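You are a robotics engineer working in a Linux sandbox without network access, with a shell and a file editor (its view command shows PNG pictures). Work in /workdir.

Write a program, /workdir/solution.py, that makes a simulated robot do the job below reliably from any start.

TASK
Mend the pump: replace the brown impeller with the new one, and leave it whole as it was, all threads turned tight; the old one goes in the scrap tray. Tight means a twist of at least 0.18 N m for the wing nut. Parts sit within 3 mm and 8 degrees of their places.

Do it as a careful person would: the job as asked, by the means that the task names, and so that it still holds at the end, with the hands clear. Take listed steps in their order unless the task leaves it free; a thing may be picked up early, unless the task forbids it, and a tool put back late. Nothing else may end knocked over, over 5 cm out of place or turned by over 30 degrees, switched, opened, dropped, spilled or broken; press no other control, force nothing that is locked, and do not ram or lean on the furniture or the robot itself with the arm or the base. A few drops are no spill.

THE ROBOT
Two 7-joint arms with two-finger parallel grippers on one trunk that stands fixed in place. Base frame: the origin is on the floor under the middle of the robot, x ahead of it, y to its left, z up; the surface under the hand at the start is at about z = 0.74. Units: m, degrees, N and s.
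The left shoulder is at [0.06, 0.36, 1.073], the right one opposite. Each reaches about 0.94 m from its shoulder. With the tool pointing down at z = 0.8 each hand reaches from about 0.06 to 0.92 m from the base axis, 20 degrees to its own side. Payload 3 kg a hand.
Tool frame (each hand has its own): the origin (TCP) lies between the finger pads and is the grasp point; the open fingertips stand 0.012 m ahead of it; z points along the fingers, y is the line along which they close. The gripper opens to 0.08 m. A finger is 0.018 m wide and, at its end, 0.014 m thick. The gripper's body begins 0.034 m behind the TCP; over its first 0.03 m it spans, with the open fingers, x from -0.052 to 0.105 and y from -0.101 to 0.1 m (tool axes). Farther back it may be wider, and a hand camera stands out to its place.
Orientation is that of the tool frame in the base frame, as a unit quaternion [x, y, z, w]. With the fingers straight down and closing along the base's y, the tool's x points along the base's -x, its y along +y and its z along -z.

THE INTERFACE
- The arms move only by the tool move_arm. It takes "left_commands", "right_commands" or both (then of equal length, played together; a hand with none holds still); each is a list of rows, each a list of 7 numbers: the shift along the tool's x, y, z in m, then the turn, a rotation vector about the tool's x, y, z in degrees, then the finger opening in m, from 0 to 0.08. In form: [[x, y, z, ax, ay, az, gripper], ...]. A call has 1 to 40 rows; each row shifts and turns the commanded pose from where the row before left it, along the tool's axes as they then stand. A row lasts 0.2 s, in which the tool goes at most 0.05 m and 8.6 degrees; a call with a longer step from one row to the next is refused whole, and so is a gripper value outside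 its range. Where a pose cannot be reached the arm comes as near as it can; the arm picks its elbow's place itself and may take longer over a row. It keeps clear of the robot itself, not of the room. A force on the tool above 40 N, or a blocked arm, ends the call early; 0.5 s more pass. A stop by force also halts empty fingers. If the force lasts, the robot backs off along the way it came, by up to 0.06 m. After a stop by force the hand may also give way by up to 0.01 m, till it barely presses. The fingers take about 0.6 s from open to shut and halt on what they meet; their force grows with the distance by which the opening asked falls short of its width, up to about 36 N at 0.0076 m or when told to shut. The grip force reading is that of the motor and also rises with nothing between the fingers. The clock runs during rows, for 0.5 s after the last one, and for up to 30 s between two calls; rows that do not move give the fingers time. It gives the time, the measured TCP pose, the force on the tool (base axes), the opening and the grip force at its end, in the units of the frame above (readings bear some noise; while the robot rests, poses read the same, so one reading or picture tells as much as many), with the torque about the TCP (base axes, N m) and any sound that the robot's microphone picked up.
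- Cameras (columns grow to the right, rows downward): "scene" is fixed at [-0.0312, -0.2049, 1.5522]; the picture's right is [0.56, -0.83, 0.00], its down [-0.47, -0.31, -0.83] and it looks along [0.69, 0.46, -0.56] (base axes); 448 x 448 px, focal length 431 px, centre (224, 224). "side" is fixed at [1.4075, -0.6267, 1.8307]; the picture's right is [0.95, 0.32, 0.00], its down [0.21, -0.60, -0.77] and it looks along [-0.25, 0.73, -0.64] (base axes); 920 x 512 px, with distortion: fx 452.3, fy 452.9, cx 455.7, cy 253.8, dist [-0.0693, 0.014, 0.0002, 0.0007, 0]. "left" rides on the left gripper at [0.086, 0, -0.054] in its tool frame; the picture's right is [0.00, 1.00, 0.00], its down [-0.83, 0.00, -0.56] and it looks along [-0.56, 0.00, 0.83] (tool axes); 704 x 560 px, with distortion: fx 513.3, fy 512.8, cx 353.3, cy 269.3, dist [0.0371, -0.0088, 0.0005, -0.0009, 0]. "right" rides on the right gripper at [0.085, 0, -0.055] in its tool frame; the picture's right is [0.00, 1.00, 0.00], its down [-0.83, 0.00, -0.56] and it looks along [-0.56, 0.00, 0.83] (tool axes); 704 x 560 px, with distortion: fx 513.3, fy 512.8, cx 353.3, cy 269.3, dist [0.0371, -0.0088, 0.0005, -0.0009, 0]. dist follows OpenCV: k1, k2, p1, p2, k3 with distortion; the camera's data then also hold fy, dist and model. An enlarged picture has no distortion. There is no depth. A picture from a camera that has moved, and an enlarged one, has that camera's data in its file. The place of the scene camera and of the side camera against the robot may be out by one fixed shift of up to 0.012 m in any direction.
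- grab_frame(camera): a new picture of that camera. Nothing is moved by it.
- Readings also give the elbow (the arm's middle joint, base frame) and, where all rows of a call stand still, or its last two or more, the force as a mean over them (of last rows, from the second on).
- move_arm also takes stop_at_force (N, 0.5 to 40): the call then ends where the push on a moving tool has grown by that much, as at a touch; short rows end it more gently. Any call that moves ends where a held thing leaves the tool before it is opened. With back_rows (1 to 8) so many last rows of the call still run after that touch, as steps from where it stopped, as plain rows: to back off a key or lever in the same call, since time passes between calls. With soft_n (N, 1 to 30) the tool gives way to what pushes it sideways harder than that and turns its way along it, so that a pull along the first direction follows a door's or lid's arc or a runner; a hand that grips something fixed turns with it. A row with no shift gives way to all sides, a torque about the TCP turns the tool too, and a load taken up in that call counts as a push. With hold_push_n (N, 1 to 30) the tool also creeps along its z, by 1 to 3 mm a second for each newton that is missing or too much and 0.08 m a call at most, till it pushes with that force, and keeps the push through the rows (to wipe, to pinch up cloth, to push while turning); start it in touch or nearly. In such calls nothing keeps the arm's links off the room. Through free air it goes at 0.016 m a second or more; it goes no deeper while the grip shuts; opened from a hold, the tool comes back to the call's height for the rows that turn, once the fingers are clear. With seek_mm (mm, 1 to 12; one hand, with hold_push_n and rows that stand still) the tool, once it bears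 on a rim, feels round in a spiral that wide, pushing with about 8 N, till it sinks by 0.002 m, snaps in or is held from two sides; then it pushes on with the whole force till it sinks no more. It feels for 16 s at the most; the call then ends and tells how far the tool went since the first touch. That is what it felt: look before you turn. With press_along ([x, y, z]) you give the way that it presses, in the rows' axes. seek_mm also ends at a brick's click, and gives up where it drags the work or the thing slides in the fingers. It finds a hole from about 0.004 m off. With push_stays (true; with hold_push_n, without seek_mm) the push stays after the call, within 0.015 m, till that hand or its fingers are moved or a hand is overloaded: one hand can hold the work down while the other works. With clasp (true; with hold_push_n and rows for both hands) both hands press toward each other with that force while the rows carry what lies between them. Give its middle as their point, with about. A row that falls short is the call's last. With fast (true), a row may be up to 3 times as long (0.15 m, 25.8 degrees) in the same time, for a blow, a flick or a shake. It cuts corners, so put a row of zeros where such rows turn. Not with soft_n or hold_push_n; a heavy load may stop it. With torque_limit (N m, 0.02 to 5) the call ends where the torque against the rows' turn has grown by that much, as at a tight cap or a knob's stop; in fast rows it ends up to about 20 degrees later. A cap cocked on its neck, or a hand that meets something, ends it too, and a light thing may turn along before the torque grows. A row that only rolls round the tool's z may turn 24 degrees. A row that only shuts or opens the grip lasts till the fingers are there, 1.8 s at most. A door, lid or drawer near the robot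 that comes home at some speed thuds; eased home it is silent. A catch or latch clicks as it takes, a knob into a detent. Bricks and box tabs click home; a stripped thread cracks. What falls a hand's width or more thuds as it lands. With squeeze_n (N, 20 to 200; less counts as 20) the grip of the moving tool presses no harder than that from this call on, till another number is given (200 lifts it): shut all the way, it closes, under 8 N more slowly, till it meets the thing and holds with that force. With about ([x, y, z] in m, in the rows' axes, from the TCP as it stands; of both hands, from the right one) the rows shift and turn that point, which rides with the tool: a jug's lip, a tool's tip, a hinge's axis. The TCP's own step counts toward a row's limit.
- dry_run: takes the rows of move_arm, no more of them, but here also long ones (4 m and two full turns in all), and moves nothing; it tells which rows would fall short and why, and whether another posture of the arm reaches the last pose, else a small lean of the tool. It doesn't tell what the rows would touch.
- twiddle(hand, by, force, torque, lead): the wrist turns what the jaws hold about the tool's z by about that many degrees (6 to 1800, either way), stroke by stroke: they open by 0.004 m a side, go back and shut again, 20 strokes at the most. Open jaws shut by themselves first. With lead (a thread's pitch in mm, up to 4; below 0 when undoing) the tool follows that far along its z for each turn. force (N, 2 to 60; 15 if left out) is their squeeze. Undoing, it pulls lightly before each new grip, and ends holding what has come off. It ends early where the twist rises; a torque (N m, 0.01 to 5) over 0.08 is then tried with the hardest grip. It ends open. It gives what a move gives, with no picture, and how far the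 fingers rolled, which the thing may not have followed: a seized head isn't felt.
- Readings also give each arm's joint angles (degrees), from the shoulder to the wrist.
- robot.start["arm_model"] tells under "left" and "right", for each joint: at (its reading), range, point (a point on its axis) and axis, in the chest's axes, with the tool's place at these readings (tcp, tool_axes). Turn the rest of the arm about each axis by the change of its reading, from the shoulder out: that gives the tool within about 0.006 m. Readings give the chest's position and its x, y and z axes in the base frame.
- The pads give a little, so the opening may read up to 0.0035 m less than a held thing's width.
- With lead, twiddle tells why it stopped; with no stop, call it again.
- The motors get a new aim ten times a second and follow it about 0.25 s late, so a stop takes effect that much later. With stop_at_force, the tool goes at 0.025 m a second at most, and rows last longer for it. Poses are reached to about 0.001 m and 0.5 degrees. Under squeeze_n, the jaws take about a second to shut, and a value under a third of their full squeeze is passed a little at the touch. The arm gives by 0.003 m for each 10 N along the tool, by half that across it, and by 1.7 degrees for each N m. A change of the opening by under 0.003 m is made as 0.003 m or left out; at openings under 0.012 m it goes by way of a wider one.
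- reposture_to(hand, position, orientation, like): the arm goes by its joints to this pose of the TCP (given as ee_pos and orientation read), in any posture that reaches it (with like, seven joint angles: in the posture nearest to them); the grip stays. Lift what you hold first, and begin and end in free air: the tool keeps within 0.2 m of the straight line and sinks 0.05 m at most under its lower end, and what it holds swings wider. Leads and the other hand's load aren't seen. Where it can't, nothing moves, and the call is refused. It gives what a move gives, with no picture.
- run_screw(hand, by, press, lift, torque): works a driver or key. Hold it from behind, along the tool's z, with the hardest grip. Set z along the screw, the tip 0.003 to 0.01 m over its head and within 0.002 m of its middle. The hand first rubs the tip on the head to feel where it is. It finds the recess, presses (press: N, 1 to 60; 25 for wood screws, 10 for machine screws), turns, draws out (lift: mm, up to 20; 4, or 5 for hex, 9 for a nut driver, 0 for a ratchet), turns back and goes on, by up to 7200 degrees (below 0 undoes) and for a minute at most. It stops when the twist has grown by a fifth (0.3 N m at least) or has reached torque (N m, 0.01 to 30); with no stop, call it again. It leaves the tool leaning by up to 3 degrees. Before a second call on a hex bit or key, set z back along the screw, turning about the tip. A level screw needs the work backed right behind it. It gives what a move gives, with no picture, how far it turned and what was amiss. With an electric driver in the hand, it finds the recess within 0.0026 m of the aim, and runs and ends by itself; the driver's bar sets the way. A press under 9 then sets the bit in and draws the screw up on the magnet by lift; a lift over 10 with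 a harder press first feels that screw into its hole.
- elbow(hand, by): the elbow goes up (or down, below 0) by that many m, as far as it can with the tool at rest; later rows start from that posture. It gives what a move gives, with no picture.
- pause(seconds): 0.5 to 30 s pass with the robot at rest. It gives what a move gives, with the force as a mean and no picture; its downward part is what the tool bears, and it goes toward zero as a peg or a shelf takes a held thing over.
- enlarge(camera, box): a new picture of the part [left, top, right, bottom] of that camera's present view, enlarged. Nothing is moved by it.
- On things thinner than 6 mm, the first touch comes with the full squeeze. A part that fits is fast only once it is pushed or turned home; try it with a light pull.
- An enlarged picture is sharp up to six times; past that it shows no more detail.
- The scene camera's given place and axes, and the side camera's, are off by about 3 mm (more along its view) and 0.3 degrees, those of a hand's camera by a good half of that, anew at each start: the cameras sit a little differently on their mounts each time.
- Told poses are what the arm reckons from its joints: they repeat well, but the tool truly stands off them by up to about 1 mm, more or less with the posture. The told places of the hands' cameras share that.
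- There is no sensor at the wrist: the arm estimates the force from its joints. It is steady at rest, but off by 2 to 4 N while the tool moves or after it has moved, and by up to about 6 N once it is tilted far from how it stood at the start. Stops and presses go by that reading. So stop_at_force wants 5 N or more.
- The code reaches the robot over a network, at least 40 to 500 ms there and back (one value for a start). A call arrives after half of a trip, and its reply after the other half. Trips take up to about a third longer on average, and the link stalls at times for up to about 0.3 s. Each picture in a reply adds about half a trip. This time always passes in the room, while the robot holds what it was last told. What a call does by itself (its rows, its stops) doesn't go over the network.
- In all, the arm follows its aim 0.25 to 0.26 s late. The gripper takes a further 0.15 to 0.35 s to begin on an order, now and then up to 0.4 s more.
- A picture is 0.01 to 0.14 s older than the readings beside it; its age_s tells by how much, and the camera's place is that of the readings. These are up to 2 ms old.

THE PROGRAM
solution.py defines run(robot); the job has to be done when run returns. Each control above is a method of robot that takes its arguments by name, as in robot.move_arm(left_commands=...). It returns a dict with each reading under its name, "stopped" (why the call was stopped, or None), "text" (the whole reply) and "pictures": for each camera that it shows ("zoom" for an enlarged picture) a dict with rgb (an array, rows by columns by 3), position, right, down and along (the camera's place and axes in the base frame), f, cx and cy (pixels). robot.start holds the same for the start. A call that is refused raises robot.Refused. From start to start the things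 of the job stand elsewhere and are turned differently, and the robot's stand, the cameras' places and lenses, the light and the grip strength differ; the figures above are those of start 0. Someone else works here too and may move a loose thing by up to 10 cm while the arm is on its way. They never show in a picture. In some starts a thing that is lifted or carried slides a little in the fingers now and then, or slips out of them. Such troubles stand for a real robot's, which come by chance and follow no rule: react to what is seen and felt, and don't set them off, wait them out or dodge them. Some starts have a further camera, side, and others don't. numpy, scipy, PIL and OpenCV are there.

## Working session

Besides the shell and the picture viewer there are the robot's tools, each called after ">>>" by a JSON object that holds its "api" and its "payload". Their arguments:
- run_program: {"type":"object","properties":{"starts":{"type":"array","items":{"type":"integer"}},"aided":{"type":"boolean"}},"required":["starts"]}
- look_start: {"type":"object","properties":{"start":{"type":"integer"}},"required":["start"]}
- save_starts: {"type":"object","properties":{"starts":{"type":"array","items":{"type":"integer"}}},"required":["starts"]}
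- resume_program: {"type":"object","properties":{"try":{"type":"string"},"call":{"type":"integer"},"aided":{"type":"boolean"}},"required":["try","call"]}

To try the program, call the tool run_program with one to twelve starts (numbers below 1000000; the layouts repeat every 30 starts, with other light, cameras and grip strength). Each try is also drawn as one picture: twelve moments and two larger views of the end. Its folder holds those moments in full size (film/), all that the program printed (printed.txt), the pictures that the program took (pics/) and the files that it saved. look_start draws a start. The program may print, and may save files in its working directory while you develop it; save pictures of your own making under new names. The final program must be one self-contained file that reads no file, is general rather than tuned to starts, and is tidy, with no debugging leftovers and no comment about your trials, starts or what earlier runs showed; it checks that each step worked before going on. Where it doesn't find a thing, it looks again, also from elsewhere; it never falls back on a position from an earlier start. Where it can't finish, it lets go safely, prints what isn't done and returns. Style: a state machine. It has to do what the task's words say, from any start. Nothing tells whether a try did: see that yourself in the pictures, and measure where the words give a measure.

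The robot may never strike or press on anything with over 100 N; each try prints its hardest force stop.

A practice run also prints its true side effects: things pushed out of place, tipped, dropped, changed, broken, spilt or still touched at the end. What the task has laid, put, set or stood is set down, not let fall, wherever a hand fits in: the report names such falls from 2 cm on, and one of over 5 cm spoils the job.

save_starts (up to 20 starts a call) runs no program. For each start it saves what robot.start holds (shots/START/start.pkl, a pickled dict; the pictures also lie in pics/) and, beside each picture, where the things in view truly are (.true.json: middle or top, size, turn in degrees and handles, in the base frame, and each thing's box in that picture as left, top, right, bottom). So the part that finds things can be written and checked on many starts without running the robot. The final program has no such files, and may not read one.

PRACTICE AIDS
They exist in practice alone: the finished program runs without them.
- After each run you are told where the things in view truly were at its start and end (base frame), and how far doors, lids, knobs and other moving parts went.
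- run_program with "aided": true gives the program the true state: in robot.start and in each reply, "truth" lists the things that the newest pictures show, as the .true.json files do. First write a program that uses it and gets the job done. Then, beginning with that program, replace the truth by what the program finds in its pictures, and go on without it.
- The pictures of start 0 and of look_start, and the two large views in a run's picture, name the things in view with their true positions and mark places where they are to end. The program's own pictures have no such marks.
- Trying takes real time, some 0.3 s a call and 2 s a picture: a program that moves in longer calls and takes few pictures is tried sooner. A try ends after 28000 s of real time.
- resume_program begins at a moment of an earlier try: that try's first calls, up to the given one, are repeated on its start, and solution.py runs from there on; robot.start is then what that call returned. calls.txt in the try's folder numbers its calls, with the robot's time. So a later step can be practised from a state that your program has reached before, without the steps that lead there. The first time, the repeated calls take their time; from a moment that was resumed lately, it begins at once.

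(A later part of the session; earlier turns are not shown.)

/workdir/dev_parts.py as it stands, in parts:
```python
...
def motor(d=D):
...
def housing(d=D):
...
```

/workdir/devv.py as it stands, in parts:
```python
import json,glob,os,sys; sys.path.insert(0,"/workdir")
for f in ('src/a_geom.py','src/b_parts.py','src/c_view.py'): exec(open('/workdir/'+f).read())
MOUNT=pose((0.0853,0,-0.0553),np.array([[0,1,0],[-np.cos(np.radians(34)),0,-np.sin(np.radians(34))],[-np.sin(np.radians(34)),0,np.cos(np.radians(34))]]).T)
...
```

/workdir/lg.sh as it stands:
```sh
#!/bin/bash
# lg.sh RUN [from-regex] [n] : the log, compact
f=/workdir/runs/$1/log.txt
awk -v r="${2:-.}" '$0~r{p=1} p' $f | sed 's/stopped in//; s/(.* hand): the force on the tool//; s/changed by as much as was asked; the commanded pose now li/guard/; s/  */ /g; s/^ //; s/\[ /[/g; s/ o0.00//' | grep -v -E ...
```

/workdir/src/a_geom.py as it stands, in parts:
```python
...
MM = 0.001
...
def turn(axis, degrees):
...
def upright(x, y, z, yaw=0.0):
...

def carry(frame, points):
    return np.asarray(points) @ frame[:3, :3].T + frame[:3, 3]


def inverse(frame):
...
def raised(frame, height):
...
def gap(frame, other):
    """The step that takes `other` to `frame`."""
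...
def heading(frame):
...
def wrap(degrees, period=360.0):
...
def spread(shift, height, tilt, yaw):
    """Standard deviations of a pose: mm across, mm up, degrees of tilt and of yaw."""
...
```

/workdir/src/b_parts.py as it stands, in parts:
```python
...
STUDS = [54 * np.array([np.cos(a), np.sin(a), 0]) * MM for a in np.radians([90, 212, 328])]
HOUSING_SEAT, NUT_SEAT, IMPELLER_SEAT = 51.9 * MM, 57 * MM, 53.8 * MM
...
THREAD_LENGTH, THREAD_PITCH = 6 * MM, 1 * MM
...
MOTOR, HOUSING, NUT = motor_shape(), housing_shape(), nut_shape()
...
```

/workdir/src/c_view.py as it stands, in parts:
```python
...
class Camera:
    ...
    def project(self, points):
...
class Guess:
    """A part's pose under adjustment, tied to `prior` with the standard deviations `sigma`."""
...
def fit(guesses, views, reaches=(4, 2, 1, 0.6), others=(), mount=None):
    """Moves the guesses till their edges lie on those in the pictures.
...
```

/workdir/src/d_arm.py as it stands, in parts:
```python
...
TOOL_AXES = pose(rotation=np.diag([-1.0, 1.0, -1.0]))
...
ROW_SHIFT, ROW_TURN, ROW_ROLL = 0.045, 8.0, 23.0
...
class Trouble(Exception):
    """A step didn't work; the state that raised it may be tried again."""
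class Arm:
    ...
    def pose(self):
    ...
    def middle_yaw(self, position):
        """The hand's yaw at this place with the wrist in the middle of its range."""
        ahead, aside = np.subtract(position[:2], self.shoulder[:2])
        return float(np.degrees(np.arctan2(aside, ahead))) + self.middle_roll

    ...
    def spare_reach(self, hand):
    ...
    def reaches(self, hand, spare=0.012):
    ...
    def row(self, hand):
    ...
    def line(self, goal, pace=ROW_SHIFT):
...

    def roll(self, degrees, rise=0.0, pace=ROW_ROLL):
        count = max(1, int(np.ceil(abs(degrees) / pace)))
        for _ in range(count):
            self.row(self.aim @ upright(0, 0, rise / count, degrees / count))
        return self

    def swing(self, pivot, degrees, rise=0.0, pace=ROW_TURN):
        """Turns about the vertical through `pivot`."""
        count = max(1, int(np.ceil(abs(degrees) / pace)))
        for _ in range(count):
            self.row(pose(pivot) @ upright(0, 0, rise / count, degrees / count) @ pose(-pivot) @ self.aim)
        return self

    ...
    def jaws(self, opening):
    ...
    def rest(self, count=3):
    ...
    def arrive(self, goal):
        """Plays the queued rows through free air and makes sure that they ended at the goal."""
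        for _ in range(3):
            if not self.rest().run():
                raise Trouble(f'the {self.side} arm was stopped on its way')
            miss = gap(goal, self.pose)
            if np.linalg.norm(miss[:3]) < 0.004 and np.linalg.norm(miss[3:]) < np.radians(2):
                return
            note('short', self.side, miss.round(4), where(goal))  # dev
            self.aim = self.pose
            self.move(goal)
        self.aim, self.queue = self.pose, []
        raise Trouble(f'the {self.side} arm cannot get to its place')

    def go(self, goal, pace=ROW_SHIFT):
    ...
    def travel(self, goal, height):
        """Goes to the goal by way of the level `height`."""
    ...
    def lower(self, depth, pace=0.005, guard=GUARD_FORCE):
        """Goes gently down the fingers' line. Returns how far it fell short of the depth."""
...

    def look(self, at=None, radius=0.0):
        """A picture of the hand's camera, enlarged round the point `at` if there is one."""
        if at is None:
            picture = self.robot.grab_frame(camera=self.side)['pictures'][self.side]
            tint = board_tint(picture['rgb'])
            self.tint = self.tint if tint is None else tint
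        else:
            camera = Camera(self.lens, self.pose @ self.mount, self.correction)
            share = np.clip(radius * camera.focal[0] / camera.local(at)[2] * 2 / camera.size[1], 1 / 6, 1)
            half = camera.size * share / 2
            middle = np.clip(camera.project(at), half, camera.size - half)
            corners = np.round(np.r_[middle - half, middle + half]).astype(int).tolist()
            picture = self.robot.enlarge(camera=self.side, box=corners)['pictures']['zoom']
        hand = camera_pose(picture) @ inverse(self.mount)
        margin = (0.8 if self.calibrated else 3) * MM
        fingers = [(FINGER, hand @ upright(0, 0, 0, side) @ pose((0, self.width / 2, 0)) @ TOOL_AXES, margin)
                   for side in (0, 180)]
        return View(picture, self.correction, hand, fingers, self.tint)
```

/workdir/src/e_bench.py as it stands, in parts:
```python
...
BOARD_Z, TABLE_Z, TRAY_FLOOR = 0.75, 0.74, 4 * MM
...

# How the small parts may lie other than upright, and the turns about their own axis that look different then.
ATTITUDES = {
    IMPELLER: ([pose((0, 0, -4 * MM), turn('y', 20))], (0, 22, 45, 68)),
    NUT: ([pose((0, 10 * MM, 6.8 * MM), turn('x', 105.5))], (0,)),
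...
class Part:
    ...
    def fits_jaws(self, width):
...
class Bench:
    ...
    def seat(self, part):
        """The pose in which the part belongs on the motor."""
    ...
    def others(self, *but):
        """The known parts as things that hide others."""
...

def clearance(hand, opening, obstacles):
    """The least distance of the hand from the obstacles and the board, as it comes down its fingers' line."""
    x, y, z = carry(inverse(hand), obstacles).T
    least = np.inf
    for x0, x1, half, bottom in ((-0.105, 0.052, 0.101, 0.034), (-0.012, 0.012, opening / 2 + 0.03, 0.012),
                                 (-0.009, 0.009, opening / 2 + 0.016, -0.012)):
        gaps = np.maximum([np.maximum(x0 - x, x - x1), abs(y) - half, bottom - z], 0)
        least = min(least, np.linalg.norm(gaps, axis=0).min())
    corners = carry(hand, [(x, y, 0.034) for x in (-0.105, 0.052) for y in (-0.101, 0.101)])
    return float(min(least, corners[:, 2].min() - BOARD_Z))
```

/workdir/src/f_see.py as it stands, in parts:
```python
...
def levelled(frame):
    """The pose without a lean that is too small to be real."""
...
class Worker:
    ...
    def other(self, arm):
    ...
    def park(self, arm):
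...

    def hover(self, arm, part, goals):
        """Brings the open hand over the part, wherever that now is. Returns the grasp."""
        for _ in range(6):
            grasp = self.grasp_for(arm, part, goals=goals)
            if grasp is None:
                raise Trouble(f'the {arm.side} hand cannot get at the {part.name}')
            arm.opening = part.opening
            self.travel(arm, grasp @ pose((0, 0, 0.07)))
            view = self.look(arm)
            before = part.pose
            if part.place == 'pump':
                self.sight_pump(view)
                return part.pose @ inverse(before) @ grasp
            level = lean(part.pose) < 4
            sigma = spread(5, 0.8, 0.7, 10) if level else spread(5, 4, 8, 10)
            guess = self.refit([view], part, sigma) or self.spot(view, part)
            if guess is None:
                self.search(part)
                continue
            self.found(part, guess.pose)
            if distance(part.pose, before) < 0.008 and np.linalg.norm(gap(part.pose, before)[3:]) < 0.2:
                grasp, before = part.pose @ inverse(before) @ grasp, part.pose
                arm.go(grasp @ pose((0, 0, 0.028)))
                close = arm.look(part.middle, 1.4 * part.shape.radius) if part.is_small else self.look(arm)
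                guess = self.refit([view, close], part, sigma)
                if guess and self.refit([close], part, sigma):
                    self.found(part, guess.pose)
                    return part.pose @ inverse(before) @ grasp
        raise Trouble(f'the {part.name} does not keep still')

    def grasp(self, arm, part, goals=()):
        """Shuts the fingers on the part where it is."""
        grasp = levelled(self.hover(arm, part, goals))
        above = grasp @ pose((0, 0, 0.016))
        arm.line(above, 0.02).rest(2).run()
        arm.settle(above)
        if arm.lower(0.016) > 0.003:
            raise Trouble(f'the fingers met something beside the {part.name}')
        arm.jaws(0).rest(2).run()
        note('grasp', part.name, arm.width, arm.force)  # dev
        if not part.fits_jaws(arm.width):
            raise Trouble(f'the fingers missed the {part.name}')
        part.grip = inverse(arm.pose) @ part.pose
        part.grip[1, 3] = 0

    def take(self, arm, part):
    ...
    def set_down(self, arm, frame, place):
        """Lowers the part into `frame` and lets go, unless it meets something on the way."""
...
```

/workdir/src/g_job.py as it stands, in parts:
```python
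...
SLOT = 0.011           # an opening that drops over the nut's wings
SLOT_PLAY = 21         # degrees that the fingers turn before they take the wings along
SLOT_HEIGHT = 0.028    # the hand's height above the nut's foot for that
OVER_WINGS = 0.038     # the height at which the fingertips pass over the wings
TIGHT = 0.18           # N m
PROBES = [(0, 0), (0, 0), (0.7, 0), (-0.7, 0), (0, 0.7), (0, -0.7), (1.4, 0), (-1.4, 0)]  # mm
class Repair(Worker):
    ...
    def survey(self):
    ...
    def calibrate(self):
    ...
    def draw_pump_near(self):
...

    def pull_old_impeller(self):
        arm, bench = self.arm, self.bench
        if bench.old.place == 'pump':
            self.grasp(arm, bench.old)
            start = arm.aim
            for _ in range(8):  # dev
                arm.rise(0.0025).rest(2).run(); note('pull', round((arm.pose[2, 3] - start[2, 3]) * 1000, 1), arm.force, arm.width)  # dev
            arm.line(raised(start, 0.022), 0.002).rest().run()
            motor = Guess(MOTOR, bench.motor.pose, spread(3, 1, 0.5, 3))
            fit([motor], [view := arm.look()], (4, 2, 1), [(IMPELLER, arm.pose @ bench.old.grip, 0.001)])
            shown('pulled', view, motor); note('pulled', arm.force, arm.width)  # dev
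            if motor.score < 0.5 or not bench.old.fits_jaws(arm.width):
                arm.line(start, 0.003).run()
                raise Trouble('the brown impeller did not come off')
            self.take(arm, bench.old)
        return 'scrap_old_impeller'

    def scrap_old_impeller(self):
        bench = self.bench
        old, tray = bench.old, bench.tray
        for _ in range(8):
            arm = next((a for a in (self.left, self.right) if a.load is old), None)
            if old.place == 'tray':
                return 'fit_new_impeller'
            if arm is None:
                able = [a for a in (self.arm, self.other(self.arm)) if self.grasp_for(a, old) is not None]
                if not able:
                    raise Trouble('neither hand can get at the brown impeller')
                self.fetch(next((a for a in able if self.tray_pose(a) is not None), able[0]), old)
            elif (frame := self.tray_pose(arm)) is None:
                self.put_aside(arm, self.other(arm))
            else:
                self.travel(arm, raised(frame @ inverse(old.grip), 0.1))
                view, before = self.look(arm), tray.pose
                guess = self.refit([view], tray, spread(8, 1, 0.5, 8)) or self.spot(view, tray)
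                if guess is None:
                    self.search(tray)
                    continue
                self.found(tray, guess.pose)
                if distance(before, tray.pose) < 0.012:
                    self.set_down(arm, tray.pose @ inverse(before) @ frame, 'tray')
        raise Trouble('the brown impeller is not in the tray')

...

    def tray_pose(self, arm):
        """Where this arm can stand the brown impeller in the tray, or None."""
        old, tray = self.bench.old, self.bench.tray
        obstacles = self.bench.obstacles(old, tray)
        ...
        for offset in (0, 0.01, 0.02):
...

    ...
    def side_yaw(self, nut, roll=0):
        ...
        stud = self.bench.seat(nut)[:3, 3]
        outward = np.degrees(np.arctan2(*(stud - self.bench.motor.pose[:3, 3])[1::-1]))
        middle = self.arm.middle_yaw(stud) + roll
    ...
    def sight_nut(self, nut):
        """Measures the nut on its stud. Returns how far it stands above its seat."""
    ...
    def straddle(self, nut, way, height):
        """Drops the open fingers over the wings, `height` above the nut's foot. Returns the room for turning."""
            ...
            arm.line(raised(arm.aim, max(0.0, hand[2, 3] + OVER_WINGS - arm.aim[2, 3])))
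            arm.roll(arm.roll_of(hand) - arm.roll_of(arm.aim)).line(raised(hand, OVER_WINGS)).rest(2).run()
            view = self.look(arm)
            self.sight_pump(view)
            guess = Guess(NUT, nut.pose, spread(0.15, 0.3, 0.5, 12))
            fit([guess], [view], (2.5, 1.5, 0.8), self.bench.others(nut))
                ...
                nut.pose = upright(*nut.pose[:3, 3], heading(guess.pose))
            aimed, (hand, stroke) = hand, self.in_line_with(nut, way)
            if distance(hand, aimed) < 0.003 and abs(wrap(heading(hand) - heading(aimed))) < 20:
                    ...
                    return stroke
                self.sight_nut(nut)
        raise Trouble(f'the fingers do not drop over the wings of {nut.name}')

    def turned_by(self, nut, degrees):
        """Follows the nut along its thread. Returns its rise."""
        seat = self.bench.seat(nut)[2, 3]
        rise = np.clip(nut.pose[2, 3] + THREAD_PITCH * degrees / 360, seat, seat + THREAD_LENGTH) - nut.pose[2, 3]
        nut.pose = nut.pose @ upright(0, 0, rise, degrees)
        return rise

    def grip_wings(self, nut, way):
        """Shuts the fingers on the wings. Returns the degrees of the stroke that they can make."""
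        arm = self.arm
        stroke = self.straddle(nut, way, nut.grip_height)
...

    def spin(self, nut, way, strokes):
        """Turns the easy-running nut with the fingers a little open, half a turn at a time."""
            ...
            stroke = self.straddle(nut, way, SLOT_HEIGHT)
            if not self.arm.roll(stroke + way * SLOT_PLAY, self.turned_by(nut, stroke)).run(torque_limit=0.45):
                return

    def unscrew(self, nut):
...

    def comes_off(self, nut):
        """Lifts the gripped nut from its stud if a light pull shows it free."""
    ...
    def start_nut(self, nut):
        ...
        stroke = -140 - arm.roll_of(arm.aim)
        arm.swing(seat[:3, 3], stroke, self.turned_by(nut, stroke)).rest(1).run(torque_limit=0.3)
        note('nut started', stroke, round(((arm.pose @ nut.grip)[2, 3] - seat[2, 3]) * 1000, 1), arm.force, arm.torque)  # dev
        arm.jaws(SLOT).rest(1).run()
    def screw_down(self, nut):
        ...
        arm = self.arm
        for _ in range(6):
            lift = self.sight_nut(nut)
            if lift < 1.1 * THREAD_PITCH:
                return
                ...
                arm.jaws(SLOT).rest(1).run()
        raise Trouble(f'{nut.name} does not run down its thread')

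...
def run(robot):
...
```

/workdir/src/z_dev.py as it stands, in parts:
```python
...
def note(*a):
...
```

View /workdir/tmp/m.png

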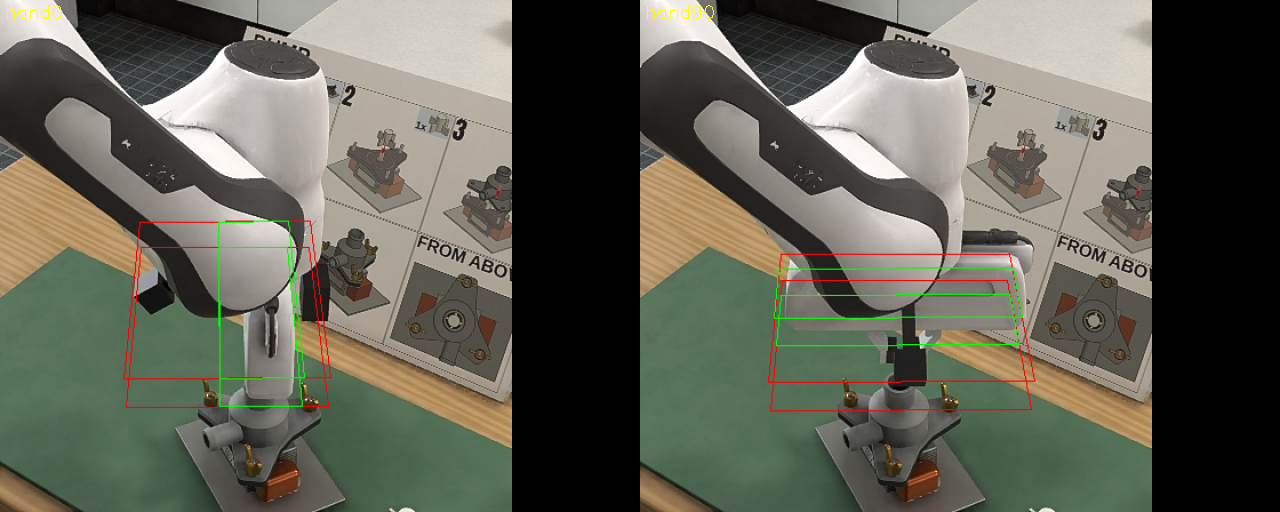

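```bash
cd /workdir && cat > tmp/x2.py <<'E'
def EXTRA(job, state):
    L,R=job.left,job.right; robot=L.robot
    C=np.array([0.5,0.2,0.98])
    L.opening=0.011; L.go(pose(C))
    R.go(pose(C+(0,-0.2,0.11))@upright(0,0,0,90)@pose(rotation=turn('y',-50)))
    for yaw in (0,-90,90):
        L.go(pose(C)@upright(0,0,0,yaw))
        v=R.look(); im=np.ascontiguousarray(v.rgb[...,::-1])
        # rectified view on the plane through the hand's axis
        for name,off in (('a',0),):
            u,w=np.meshgrid(np.arange(-0.13,0.13,0.0004),np.arange(0.18,-0.02,-0.0004))
            P=np.stack([L.pose[0,3]+u,L.pose[1,3]+0*u+{0:0,-90:-0.045,90:-0.086}[yaw],L.pose[2,3]+w],-1); q=v.project(P).astype(np.float32)
            o=cv2.remap(im,q[...,0],q[...,1],cv2.INTER_LINEAR)
            for k in range(-12,13,2): x=int((k*0.01+0.13)/0.0004); o[::4,x]=(0,0,255); cv2.putText(o,str(k*10),(x-12,497),0,0.35,(0,255,255),1)
            for k in range(0,18,2): y=int((0.18-k*0.01)/0.0004); o[y,::4]=(0,0,255); cv2.putText(o,str(k*10),(1,y),0,0.35,(0,255,255),1)
            cv2.imwrite('hand%d.png'%yaw,o)
        note(yaw, v.eye-L.pose[:3,3])
E
python3 build.py --extra tmp/x2.py
```

```text
1784 lines
```

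>>> {"api": "run_program", "payload": {"starts": [0], "aided": true}}

```text
start 0: the program ran to its end; ended at 12 s after 8 calls; force stops 0; side effects: none; picture: runs/018_start0/film.png
truly, at the start (base frame, m): drain pump motor middle [0.566, 0.159, 0.784], turned -121.0 degrees; impeller middle [0.572, 0.008, 0.762], turned 160.0 degrees; pump housing middle [0.566, 0.159, 0.832], turned -121.0 degrees; wing nut middle [0.609, 0.133, 0.817], turned -121.0 degrees; wing nut middle [0.562, 0.215, 0.817], turned -121.0 degrees; wing nut middle [0.515, 0.137, 0.817], turned -121.0 degrees; scrap tray top [0.612, -0.132, 0.754], turned -91.0 degrees; scrap tray middle [0.612, -0.132, 0.761], turned -91.0 degrees; green parts board middle [0.575, 0.159, 0.745], turned -91.0 degrees; drain pump leaflet middle [0.878, 0.205, 0.873], turned -90.0 degrees
truly, at the end (base frame, m): drain pump motor middle [0.566, 0.159, 0.784], turned -121.0 degrees; impeller middle [0.572, 0.008, 0.762], turned 160.0 degrees; pump housing middle [0.566, 0.159, 0.832], turned -121.0 degrees; wing nut middle [0.609, 0.133, 0.817], turned -121.0 degrees; wing nut middle [0.562, 0.215, 0.817], turned -121.0 degrees; wing nut middle [0.515, 0.137, 0.817], turned -121.0 degrees; scrap tray top [0.612, -0.132, 0.754], turned -91.0 degrees; green parts board middle [0.575, 0.159, 0.745], turned -91.0 degrees; scrap tray middle [0.612, -0.132, 0.761], turned -91.0 degrees; drain pump leaflet middle [0.878, 0.205, 0.873], turned -90.0 degrees
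```

```bash
cd /workdir && cat runs/018_start0/log.txt; python3 mont.py 2 650 runs/018_start0/hand0.png runs/018_start0/hand-90.png
```

```text
    7 #4 0 [ 0.0006 -0.2979  0.0811]
    9 #6 -90 [ 1.000e-04 -2.977e-01  8.110e-02]
   12 #8 90 [ 0.0005 -0.2976  0.081 ]
```

View /workdir/tmp/m.png

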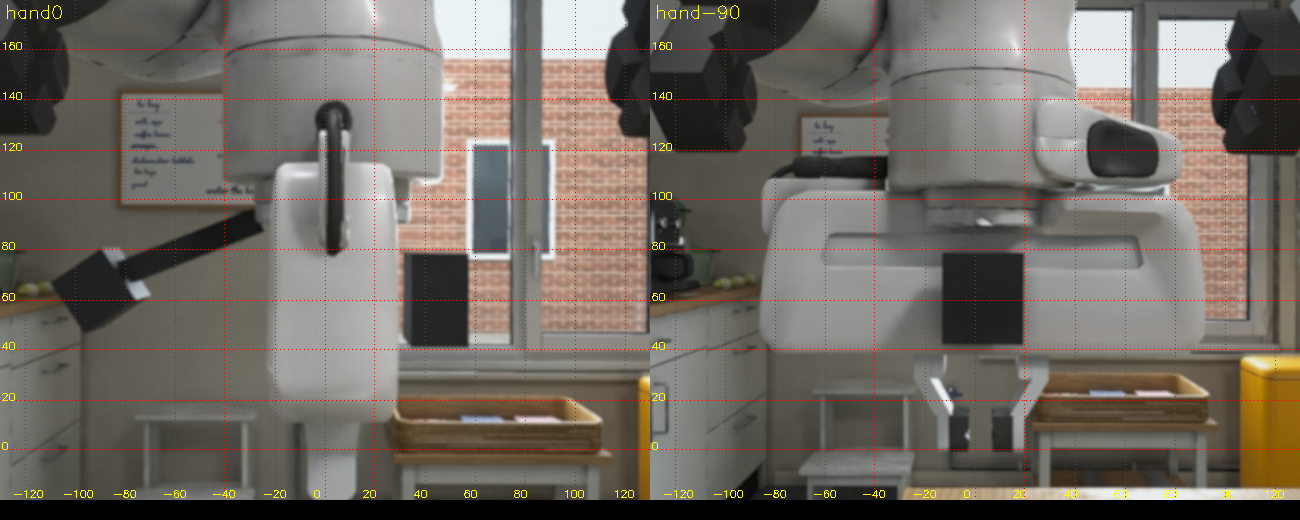

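```bash
cd /workdir && python3 - <<'E'
def sub(p,*pairs):
    s=open(p).read()
    for a,b in zip(pairs[::2],pairs[1::2]):
        if isinstance(a,tuple):
            i=s.index(a[0]); j=s.index(a[1],i) if a[1] else len(s); s=s[:i]+b+s[j:]
        else:
            assert s.count(a)==1,(p,a,s.count(a)); s=s.replace(a,b)
    open(p,'w').write(s)
open('ed.py','w').write('''def sub(p,*pairs):
    p='/workdir/src/'+p; s=open(p).read()
    for a,b in zip(pairs[::2],pairs[1::2]):
        if isinstance(a,tuple):
            i=s.index(a[0]); j=s.index(a[1],i) if a[1] else len(s); s=s[:i]+b+s[j:]
        else:
            assert s.count(a)==1,(p,a,s.count(a)); s=s.replace(a,b)
    open(p,'w').write(s)
''')
sub('src/a_geom.py','''def carry(frame''','''def pitched(degrees):
    return pose(rotation=turn('y', degrees))


def bearing(vector):
    return float(np.degrees(np.arctan2(vector[1], vector[0])))


def carry(frame''')
sub('src/d_arm.py',
'''        ahead, aside = np.subtract(position[:2], self.shoulder[:2])
        return float(np.degrees(np.arctan2(aside, ahead))) + self.middle_roll''','''        return bearing(np.subtract(position[:2], self.shoulder[:2])) + self.middle_roll''',
'def roll(self, degrees, rise=0.0, pace=ROW_ROLL)','def roll(self, degrees, pace=ROW_ROLL)',
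'self.row(self.aim @ upright(0, 0, rise / count, degrees / count))','self.row(self.aim @ upright(0, 0, 0, degrees / count))',
'def swing(self, pivot, degrees, rise=0.0, pace=ROW_TURN)','def swing(self, pivot, degrees, pace=ROW_TURN)',
'upright(0, 0, rise / count, degrees / count) @ pose(-pivot)','upright(0, 0, 0, degrees / count) @ pose(-pivot)',
'np.linalg.norm(miss[:3]) < 0.004 and','np.linalg.norm(miss[:3]) < 0.002 and',
'''    def look(self, at=None''','''    def bear_down(self, force):
        """Presses straight down and keeps the push till this hand is moved again."""
        down = -(self.aim @ TOOL_AXES)[2, :3]
        return self.rest(12).run(hold_push_n=force, press_along=down.tolist(), push_stays=True)

    def look(self, at=None''')
sub('src/e_bench.py',('def clearance(',None),'''def clearance(hand, opening, obstacles):
    """The least distance of the hand from the obstacles and the board, as it comes down its fingers' line."""
    x, y, z = carry(inverse(hand), obstacles).T
    fingers = [(-0.012, 0.012, opening / 2 + 0.026, 0.008), (-0.009, 0.009, opening / 2 + 0.015, -0.012)]
    least = np.inf
    for x0, x1, half, bottom in HAND_BLOCKS + fingers:
        gaps = np.maximum([np.maximum(x0 - x, x - x1), abs(y) - half, bottom - z], 0)
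        least = min(least, np.linalg.norm(gaps, axis=0).min())
    corners = [(x, y, bottom) for x0, x1, half, bottom in HAND_BLOCKS for x in (x0, x1) for y in (-half, half)]
    return float(min(least, carry(hand, corners)[:, 2].min() - BOARD_Z))
''',
'''

# How the small parts may lie''','''
# The gripper's body, its counterweight, its camera and the wrist: least and greatest x, half width, underside.
HAND_BLOCKS = [(-0.025, 0.025, 0.101, 0.034), (0, 0.053, 0.018, 0.04), (-0.106, 0, 0.018, 0.044),
               (-0.08, 0.08, 0.085, 0.105)]

# How the small parts may lie''')
sub('src/g_job.py',
'SLOT_PLAY = 21 ','SLOT_PLAY = 22 ',
('    def pull_old_impeller','    def scrap_old_impeller'),'''    def pull_old_impeller(self):
        arm, helper, old = self.arm, self.other(self.arm), self.bench.old
        if old.place == 'pump':
            self.hover(arm, old)
            grasp, hold = self.two_handed_poses()
            arm.go(grasp @ pose((0, 0, 0.05)))
            self.shut_on(arm, old, grasp)
            helper.opening = ASTRIDE_STUD
            helper.travel(hold @ pose((0, 0, 0.09)), BOARD_Z + 0.15)
            helper.go(hold @ pose((0, 0, 0.02)))
            if helper.lower(0.017) > 0.003 or not helper.bear_down(HOLD_FORCE):
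                raise Trouble('the second hand cannot hold the motor down')
            note('hold', helper.force, (gap(helper.pose, hold)[:3] * 1000).round(1), np.degrees(gap(helper.pose, hold)[3:]).round(1), arm.force); helper.look()  # dev
            start = arm.pose
            for _ in range(7):  # dev
                arm.line(raised(arm.aim, 0.003)).rest(2).run(); note('pull', (gap(arm.pose, start)[:3] * 1000).round(1), arm.force, arm.width, arm.reading[helper.side + '_contact_force'], arm.reading[helper.side + '_ee_pos'])  # dev
            free = arm.line(raised(start, 0.026), 0.0015).rest(2).run()
            helper.look()  # dev
            if not free or not old.fits_jaws(arm.width):
                raise Trouble('the brown impeller did not come off')
            self.take(arm, old)
            helper.aim = helper.pose
            helper.line(raised(helper.aim, 0.01), 0.003).rise(0.08).run()
            arm.line(raised(arm.aim, 0.02)).run()
        return 'scrap_old_impeller'

''',
'''                    self.set_down(arm, tray.pose @ inverse(before) @ frame, 'tray')''','''                    self.set_down(arm, frame, 'tray')''',
'''    def tray_pose(self, arm):''','''    def two_handed_poses(self):
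        """Poses of the hands on the brown impeller and astride a stud, leaning away from each other."""
        arm, helper, bench = self.arm, self.other(self.arm), self.bench
        obstacles = bench.obstacles(bench.motor, bench.old)
        hub, apart = carry(bench.old.pose, (0, 0, 0.029)), bearing(helper.shoulder - arm.shoulder)
        options = []
        for stud in STUDS:
            foot = carry(bench.motor.pose, stud + (0, 0, HOUSING_SEAT + 0.015))
            for veer in range(-45, 46, 15):
                outward = bearing(foot - hub) + veer
                hold = upright(*foot, outward + 180) @ pitched(-HOLD_LEAN)
                for skew in (0, -20, 20):
                    grasp = upright(*hub, outward + skew) @ pitched(-PULL_LEAN)
                    spare = min(arm.spare_reach(raised(grasp, 0.03)), helper.spare_reach(hold))
                    if spare > 0.012 and arm.reaches(grasp) and helper.reaches(hold):
                        room = min(clearance(hold, ASTRIDE_STUD, obstacles), clearance(grasp, 0.03, obstacles))
                        awkward = abs(wrap(outward - apart)) + 0.7 * abs(veer) + abs(skew)
                        if room > 0.005:
                            options.append((min(spare, 0.05) + min(room, 0.02) - 0.0004 * awkward, grasp, hold, veer, skew, outward, spare, room))
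        if not options:
            raise Trouble('the hands cannot both get at the motor')
        note('two hands', np.round(max(options, key=lambda option: option[0])[3:], 3))  # dev
        return max(options, key=lambda option: option[0])[1:3]

    def tray_pose(self, arm):''',
'''        outward = np.degrees(np.arctan2(*(stud - self.bench.motor.pose[:3, 3])[1::-1]))''','''        outward = bearing(stud - self.bench.motor.pose[:3, 3])''',
'TIGHT = 0.18 ','''ASTRIDE_STUD = 0.014   # the opening of the hand that holds the motor down
HOLD_LEAN, PULL_LEAN = 40, 30
HOLD_FORCE = 26        # N
TIGHT = 0.18 ''',
('            guess = Guess(NUT, nut.pose, spread(0.15','            aimed, (hand'),'''            guess = Guess(NUT, nut.pose, spread(0.15, 0.5, 0.5, 12))
            fit([guess], [view], (2.5, 1.5, 0.8), self.bench.others(nut))
            note('wings s%.2f n%d off' % (guess.score, guess.support), (gap(nut.pose, hand)[:2] * 1000).round(1), 'yaw %.1f dz %.2f lift %.1f' % (wrap(heading(guess.pose) - heading(nut.pose)), (guess.pose[2, 3] - nut.pose[2, 3]) * 1000, self.lift_of(nut) * 1000), 'err', (gap(arm.pose, arm.aim)[:3] * 1000).round(1))  # dev
            if guess.support > 0.68 * 40 * guess.score / 0.68 and guess.score < 0.65:
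                self.sight_nut(nut)
                continue
            if guess.support > 30:
                nut.pose = upright(*nut.pose[:2, 3], guess.pose[2, 3], heading(guess.pose))
''',
'guess.support > 0.68 * 40 * guess.score / 0.68 and guess.score < 0.65','guess.score < 0.65 and guess.support > 40 * guess.score',
'''.line(raised(hand, OVER_WINGS)).rest(2).run()
''','''.line(raised(hand, OVER_WINGS))
            arm.arrive(arm.aim)
''',
('    def turned_by(self','    def grip_wings'),'''    def lift_of(self, nut):
        return nut.pose[2, 3] - self.bench.seat(nut)[2, 3]

    def turned_by(self, nut, degrees):
        """Follows the nut along its thread."""
        lift = self.lift_of(nut)
        rise = np.clip(lift + THREAD_PITCH * degrees / 360, 0, THREAD_LENGTH) - lift
        nut.pose = nut.pose @ upright(0, 0, rise, degrees)

''',
('    def spin(self','    def comes_off'),'''    def spin(self, nut, way):
        """Gives the easy-running nut about half a turn, with the fingers a little open."""
        stroke = self.straddle(nut, way, SLOT_HEIGHT)
        self.turned_by(nut, stroke)
        return self.arm.roll(stroke + way * SLOT_PLAY).run(torque_limit=0.45)

    def unscrew(self, nut):
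        """Runs the nut off its thread and lifts it from the stud."""
        arm = self.arm
        if self.sight_nut(nut) < THREAD_PITCH / 2:
            self.grip_wings(nut, 1)
            self.turned_by(nut, 30)
            arm.swing(nut.pose[:3, 3], 30, pace=5).rest(1).run(); note('loosen', arm.torque, arm.force)  # dev
            arm.jaws(SLOT).rest(1).run()
        for _ in range(24):
            at_the_end = self.lift_of(nut) > THREAD_LENGTH - 0.35 * MM
            self.spin(nut, 1)
            if at_the_end:
                self.grip_wings(nut, 0)
                nut.grip = inverse(arm.pose) @ nut.pose
                if self.comes_off(nut):
                    return
                arm.jaws(SLOT).rest(1).run()
        raise Trouble(f'{nut.name} does not come off')

''',
'''        arm.swing(seat[:3, 3], stroke, self.turned_by(nut, stroke)).rest(1).run(torque_limit=0.3)
''','''        self.turned_by(nut, stroke)
        arm.swing(seat[:3, 3], stroke).rest(1).run(torque_limit=0.3)
''',
('        for _ in range(6):\n            lift = self.sight_nut(nut)\n            if lift < 1.1','        raise Trouble(f\'{nut.name} does not run down'),'''        self.sight_nut(nut)
        for _ in range(24):
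            if self.lift_of(nut) < 0.8 * THREAD_PITCH:
                return
            if self.lift_of(nut) < THREAD_LENGTH - 0.9 * MM:
                if not self.spin(nut, -1):
                    return
            else:
                stroke = self.grip_wings(nut, -1)
                self.turned_by(nut, stroke)
                arm.rise(-1.2 * MM).roll(stroke, 15).rest(1).run(torque_limit=0.3)
                arm.jaws(SLOT).rest(1).run()
''')
sub('src/f_see.py',
'def hover(self, arm, part, goals):','def hover(self, arm, part, goals=()):',
'''        grasp = levelled(self.hover(arm, part, goals))
        above''','''        self.shut_on(arm, part, levelled(self.hover(arm, part, goals)))

    def shut_on(self, arm, part, grasp):
        above''')
E
cat > tmp/x3.py <<'E'
def EXTRA(job, state):
    job.survey(); job.calibrate(); job.draw_pump_near(); arm=job.arm; helper=job.other(arm); b=job.bench
    b.housing.place='lost'
    for n in b.nuts: n.place='lost'
    grasp,hold=[raised(p,0.075) for p in job.two_handed_poses()]
    arm.opening=0.034; arm.travel(grasp@pose((0,0,0.03)),0.95); arm.go(grasp)
    helper.opening=0.014; helper.travel(hold@pose((0,0,0.09)),BOARD_Z+0.2); helper.go(hold)
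    note('ok',arm.reading['left_joint angles'],helper.reading['right_joint angles'])
    arm.go(raised(grasp,0.026)); helper.look(); helper.rise(0.08).run(); job.park(helper)
E
python3 build.py --extra tmp/x3.py
```

```text
1839 lines
```

>>> {"api": "run_program", "payload": {"starts": [2,4,15], "aided": true}}

```text
start 2: the program ran to its end; ended at 66 s after 34 calls; force stops 0; side effects: none; picture: runs/019_start2/film.png
truly, at the start (base frame, m): drain pump motor middle [0.803, 0.129, 0.784], turned -87.0 degrees; impeller middle [0.633, 0.01, 0.762], turned 178.0 degrees; pump housing middle [0.802, 0.129, 0.832], turned -87.0 degrees; wing nut middle [0.853, 0.132, 0.817], turned -87.0 degrees; wing nut middle [0.768, 0.173, 0.817], turned -87.0 degrees; wing nut middle [0.772, 0.082, 0.817], turned -87.0 degrees; scrap tray top [0.779, -0.144, 0.754], turned -90.0 degrees; scrap tray middle [0.779, -0.144, 0.761], turned -90.0 degrees; green parts board middle [0.739, 0.146, 0.745], turned -90.0 degrees
truly, at the end (base frame, m): drain pump motor middle [0.759, 0.143, 0.784], turned -87.0 degrees; impeller middle [0.633, 0.01, 0.762], turned 178.0 degrees; pump housing middle [0.759, 0.143, 0.832], turned -87.0 degrees; wing nut middle [0.809, 0.146, 0.817], turned -87.0 degrees; wing nut middle [0.724, 0.187, 0.817], turned -87.0 degrees; wing nut middle [0.729, 0.096, 0.817], turned -87.0 degrees; brown impeller middle [0.755, 0.143, 0.816], turned -87.0 degrees; scrap tray top [0.779, -0.144, 0.754], turned -90.0 degrees; green parts board middle [0.739, 0.146, 0.745], turned -90.0 degrees; drain pump leaflet middle [1.017, 0.222, 0.873], turned -89.0 degrees; scrap tray middle [0.779, -0.144, 0.761], turned -90.0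 degrees

start 4: the program ran to its end; ended at 44 s after 21 calls; force stops 0; side effects: none; picture: runs/019_start4/film.png
truly, at the start (base frame, m): drain pump motor middle [0.528, 0.314, 0.784], turned -69.0 degrees; impeller middle [0.429, 0.065, 0.757], turned 49.0 degrees; pump housing middle [0.528, 0.314, 0.832], turned -69.0 degrees; wing nut middle [0.575, 0.332, 0.817], turned -69.0 degrees; wing nut middle [0.481, 0.346, 0.817], turned -69.0 degrees; wing nut middle [0.514, 0.26, 0.817], turned -69.0 degrees; scrap tray top [0.563, -0.032, 0.754], turned 1.0 degrees; scrap tray middle [0.563, -0.032, 0.761], turned 1.0 degrees; green parts board middle [0.588, 0.221, 0.745], turned -88.0 degrees
truly, at the end (base frame, m): drain pump motor middle [0.528, 0.314, 0.784], turned -69.0 degrees; impeller middle [0.429, 0.065, 0.757], turned 49.0 degrees; pump housing middle [0.528, 0.314, 0.832], turned -69.0 degrees; wing nut middle [0.575, 0.332, 0.817], turned -69.0 degrees; wing nut middle [0.481, 0.346, 0.817], turned -69.0 degrees; wing nut middle [0.514, 0.26, 0.817], turned -69.0 degrees; scrap tray top [0.563, -0.032, 0.754], turned 1.0 degrees; green parts board middle [0.588, 0.221, 0.745], turned -88.0 degrees; drain pump leaflet middle [0.87, 0.25, 0.873], turned -91.0 degrees; scrap tray middle [0.563, -0.032, 0.761], turned 1.0 degrees

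start 15: the program ran to its end; ended at 79 s after 36 calls; force stops 0; side effects: none; picture: runs/019_start15/film.png
truly, at the start (base frame, m): drain pump motor middle [0.751, -0.089, 0.784], turned -94.0 degrees; impeller middle [0.533, -0.093, 0.759], turned 0.0 degrees; pump housing middle [0.75, -0.089, 0.832], turned -94.0 degrees; wing nut middle [0.8, -0.093, 0.817], turned -94.0 degrees; wing nut middle [0.721, -0.041, 0.817], turned -94.0 degrees; wing nut middle [0.715, -0.133, 0.817], turned -94.0 degrees; scrap tray top [0.735, -0.254, 0.754], turned -90.0 degrees; green parts board middle [0.697, 0.037, 0.745], turned -90.0 degrees; scrap tray middle [0.735, -0.254, 0.761], turned -90.0 degrees; drain pump leaflet middle [0.972, 0.022, 0.873], turned -89.0 degrees
truly, at the end (base frame, m): drain pump motor middle [0.743, -0.092, 0.784], turned -94.0 degrees; impeller middle [0.533, -0.093, 0.759], turned 0.0 degrees; pump housing middle [0.742, -0.091, 0.832], turned -94.0 degrees; wing nut middle [0.793, -0.095, 0.817], turned -94.0 degrees; wing nut middle [0.713, -0.044, 0.817], turned -94.0 degrees; wing nut middle [0.707, -0.135, 0.817], turned -94.0 degrees; scrap tray top [0.735, -0.254, 0.754], turned -90.0 degrees; green parts board middle [0.697, 0.037, 0.745], turned -90.0 degrees; scrap tray middle [0.735, -0.254, 0.761], turned -90.0 degrees; drain pump leaflet middle [0.972, 0.022, 0.873], turned -89.0 degrees
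```

```bash
cd /workdir && for s in 2 4 15; do ./lg.sh 019_start$s 'two hands' 8; done; python3 mont.py 3 420 $(for s in 2 4 15; do ls runs/019_start$s/pics/*.png | tail -1; done); ls runs/019_start4/film
```

```text
46 #26 two hands [3.0000e+01 0.0000e+00 -8.9433e+01 5.1000e-02 3.2000e-02]
58 #30 ok [-28.3, 54.5, 52.4, 89.4, -14.6, 46.2, -72.7] [33.1, 52.7, -5.6, 71.0, 55.6, 48.7, -95.7]
23 #13 two hands [0.00000e+00 0.00000e+00 -1.01226e+02 1.25000e-01 3.20000e-02]
35 #17 ok [-17.4, 6.5, 15.1, 137.6, 36.6, 50.0, -131.0] [61.7, 42.1, -7.7, 92.5, 69.8, 19.5, -83.3]
57 #28 two hands [-3.0000e+01 0.0000e+00 8.8241e+01 8.5000e-02 3.3000e-02]
70 #32 ok [-1.4, -44.8, -16.5, 155.5, -12.4, 68.5, -8.7] [18.2, 39.1, -1.7, 89.2, 40.3, 48.9, -97.7]
00_0s.png
01_6s.png
02_6s.png
03_16s.png
04_23s.png
05_23s.png
06_28s.png
07_28s.png
08_35s.png
09_43s.png
10_43s.png
11_44s.png
```

View /workdir/tmp/m.png

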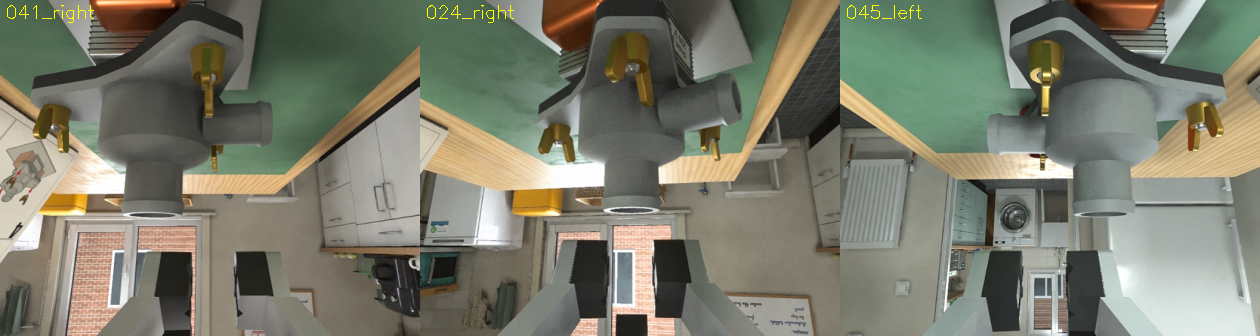

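```bash
cd /workdir && ls && wc -l src/*.py && cat build.py && cat lg.sh && cat ed.py
```

```text
build.py
dev_parts.py
devv.py
ed.py
lg.sh
lib0.py
lib1.py
mont.py
ortho.py
pics
runs
shots
show.py
solution.py
src
start0
tmp
  186 src/a_geom.py
   77 src/b_parts.py
  283 src/c_view.py
  204 src/d_arm.py
  150 src/e_bench.py
  334 src/f_see.py
  528 src/g_job.py
   66 src/z_dev.py
 1828 total
import sys,glob,re,pickle,base64,argparse
p=argparse.ArgumentParser(); p.add_argument('--final',action='store_true'); p.add_argument('--stop'); p.add_argument('--resume',nargs=2); p.add_argument('--extra'); p.add_argument('--out',default='/workdir/solution.py'); a=p.parse_args()
s=''.join(open(f).read() for f in sorted(glob.glob('/workdir/src/[0a-y]_*.py')))
if a.final:
    s=''.join(l for l in s.splitlines(True) if not l.rstrip().endswith('# dev'))
else:
    s+=open('/workdir/src/z_dev.py').read()+'STOP_AT = %r\n'%a.stop
    r=None
    if a.resume:
        c=pickle.load(open('/workdir/runs/%s/dev.pkl'%a.resume[0],'rb'))['ckpt']; k=int(a.resume[1]); r=base64.b64encode(pickle.dumps((k,*c[k]))).decode(); print('resume',k,c[k][0])
    s+='RESUME = %r\n'%r
    if a.extra: s+=open(a.extra).read()
compile(s,'solution.py','exec'); open(a.out,'w').write(s); print(len(s.splitlines()),'lines')
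#!/bin/bash
# lg.sh RUN [from-regex] [n] : the log, compact
f=/workdir/runs/$1/log.txt
awk -v r="${2:-.}" '$0~r{p=1} p' $f | sed 's/stopped in//; s/(.* hand): the force on the tool//; s/changed by as much as was asked; the commanded pose now li/guard/; s/  */ /g; s/^ //; s/\[ /[/g; s/ o0.00//' | grep -v -E "${4:-^$}" | head -${3:-60} | cut -c1-150
def sub(p,*pairs):
    p='/workdir/src/'+p; s=open(p).read()
    for a,b in zip(pairs[::2],pairs[1::2]):
        if isinstance(a,tuple):
            i=s.index(a[0]); j=s.index(a[1],i) if a[1] else len(s); s=s[:i]+b+s[j:]
        else:
            assert s.count(a)==1,(p,a,s.count(a)); s=s.replace(a,b)
    open(p,'w').write(s)
```

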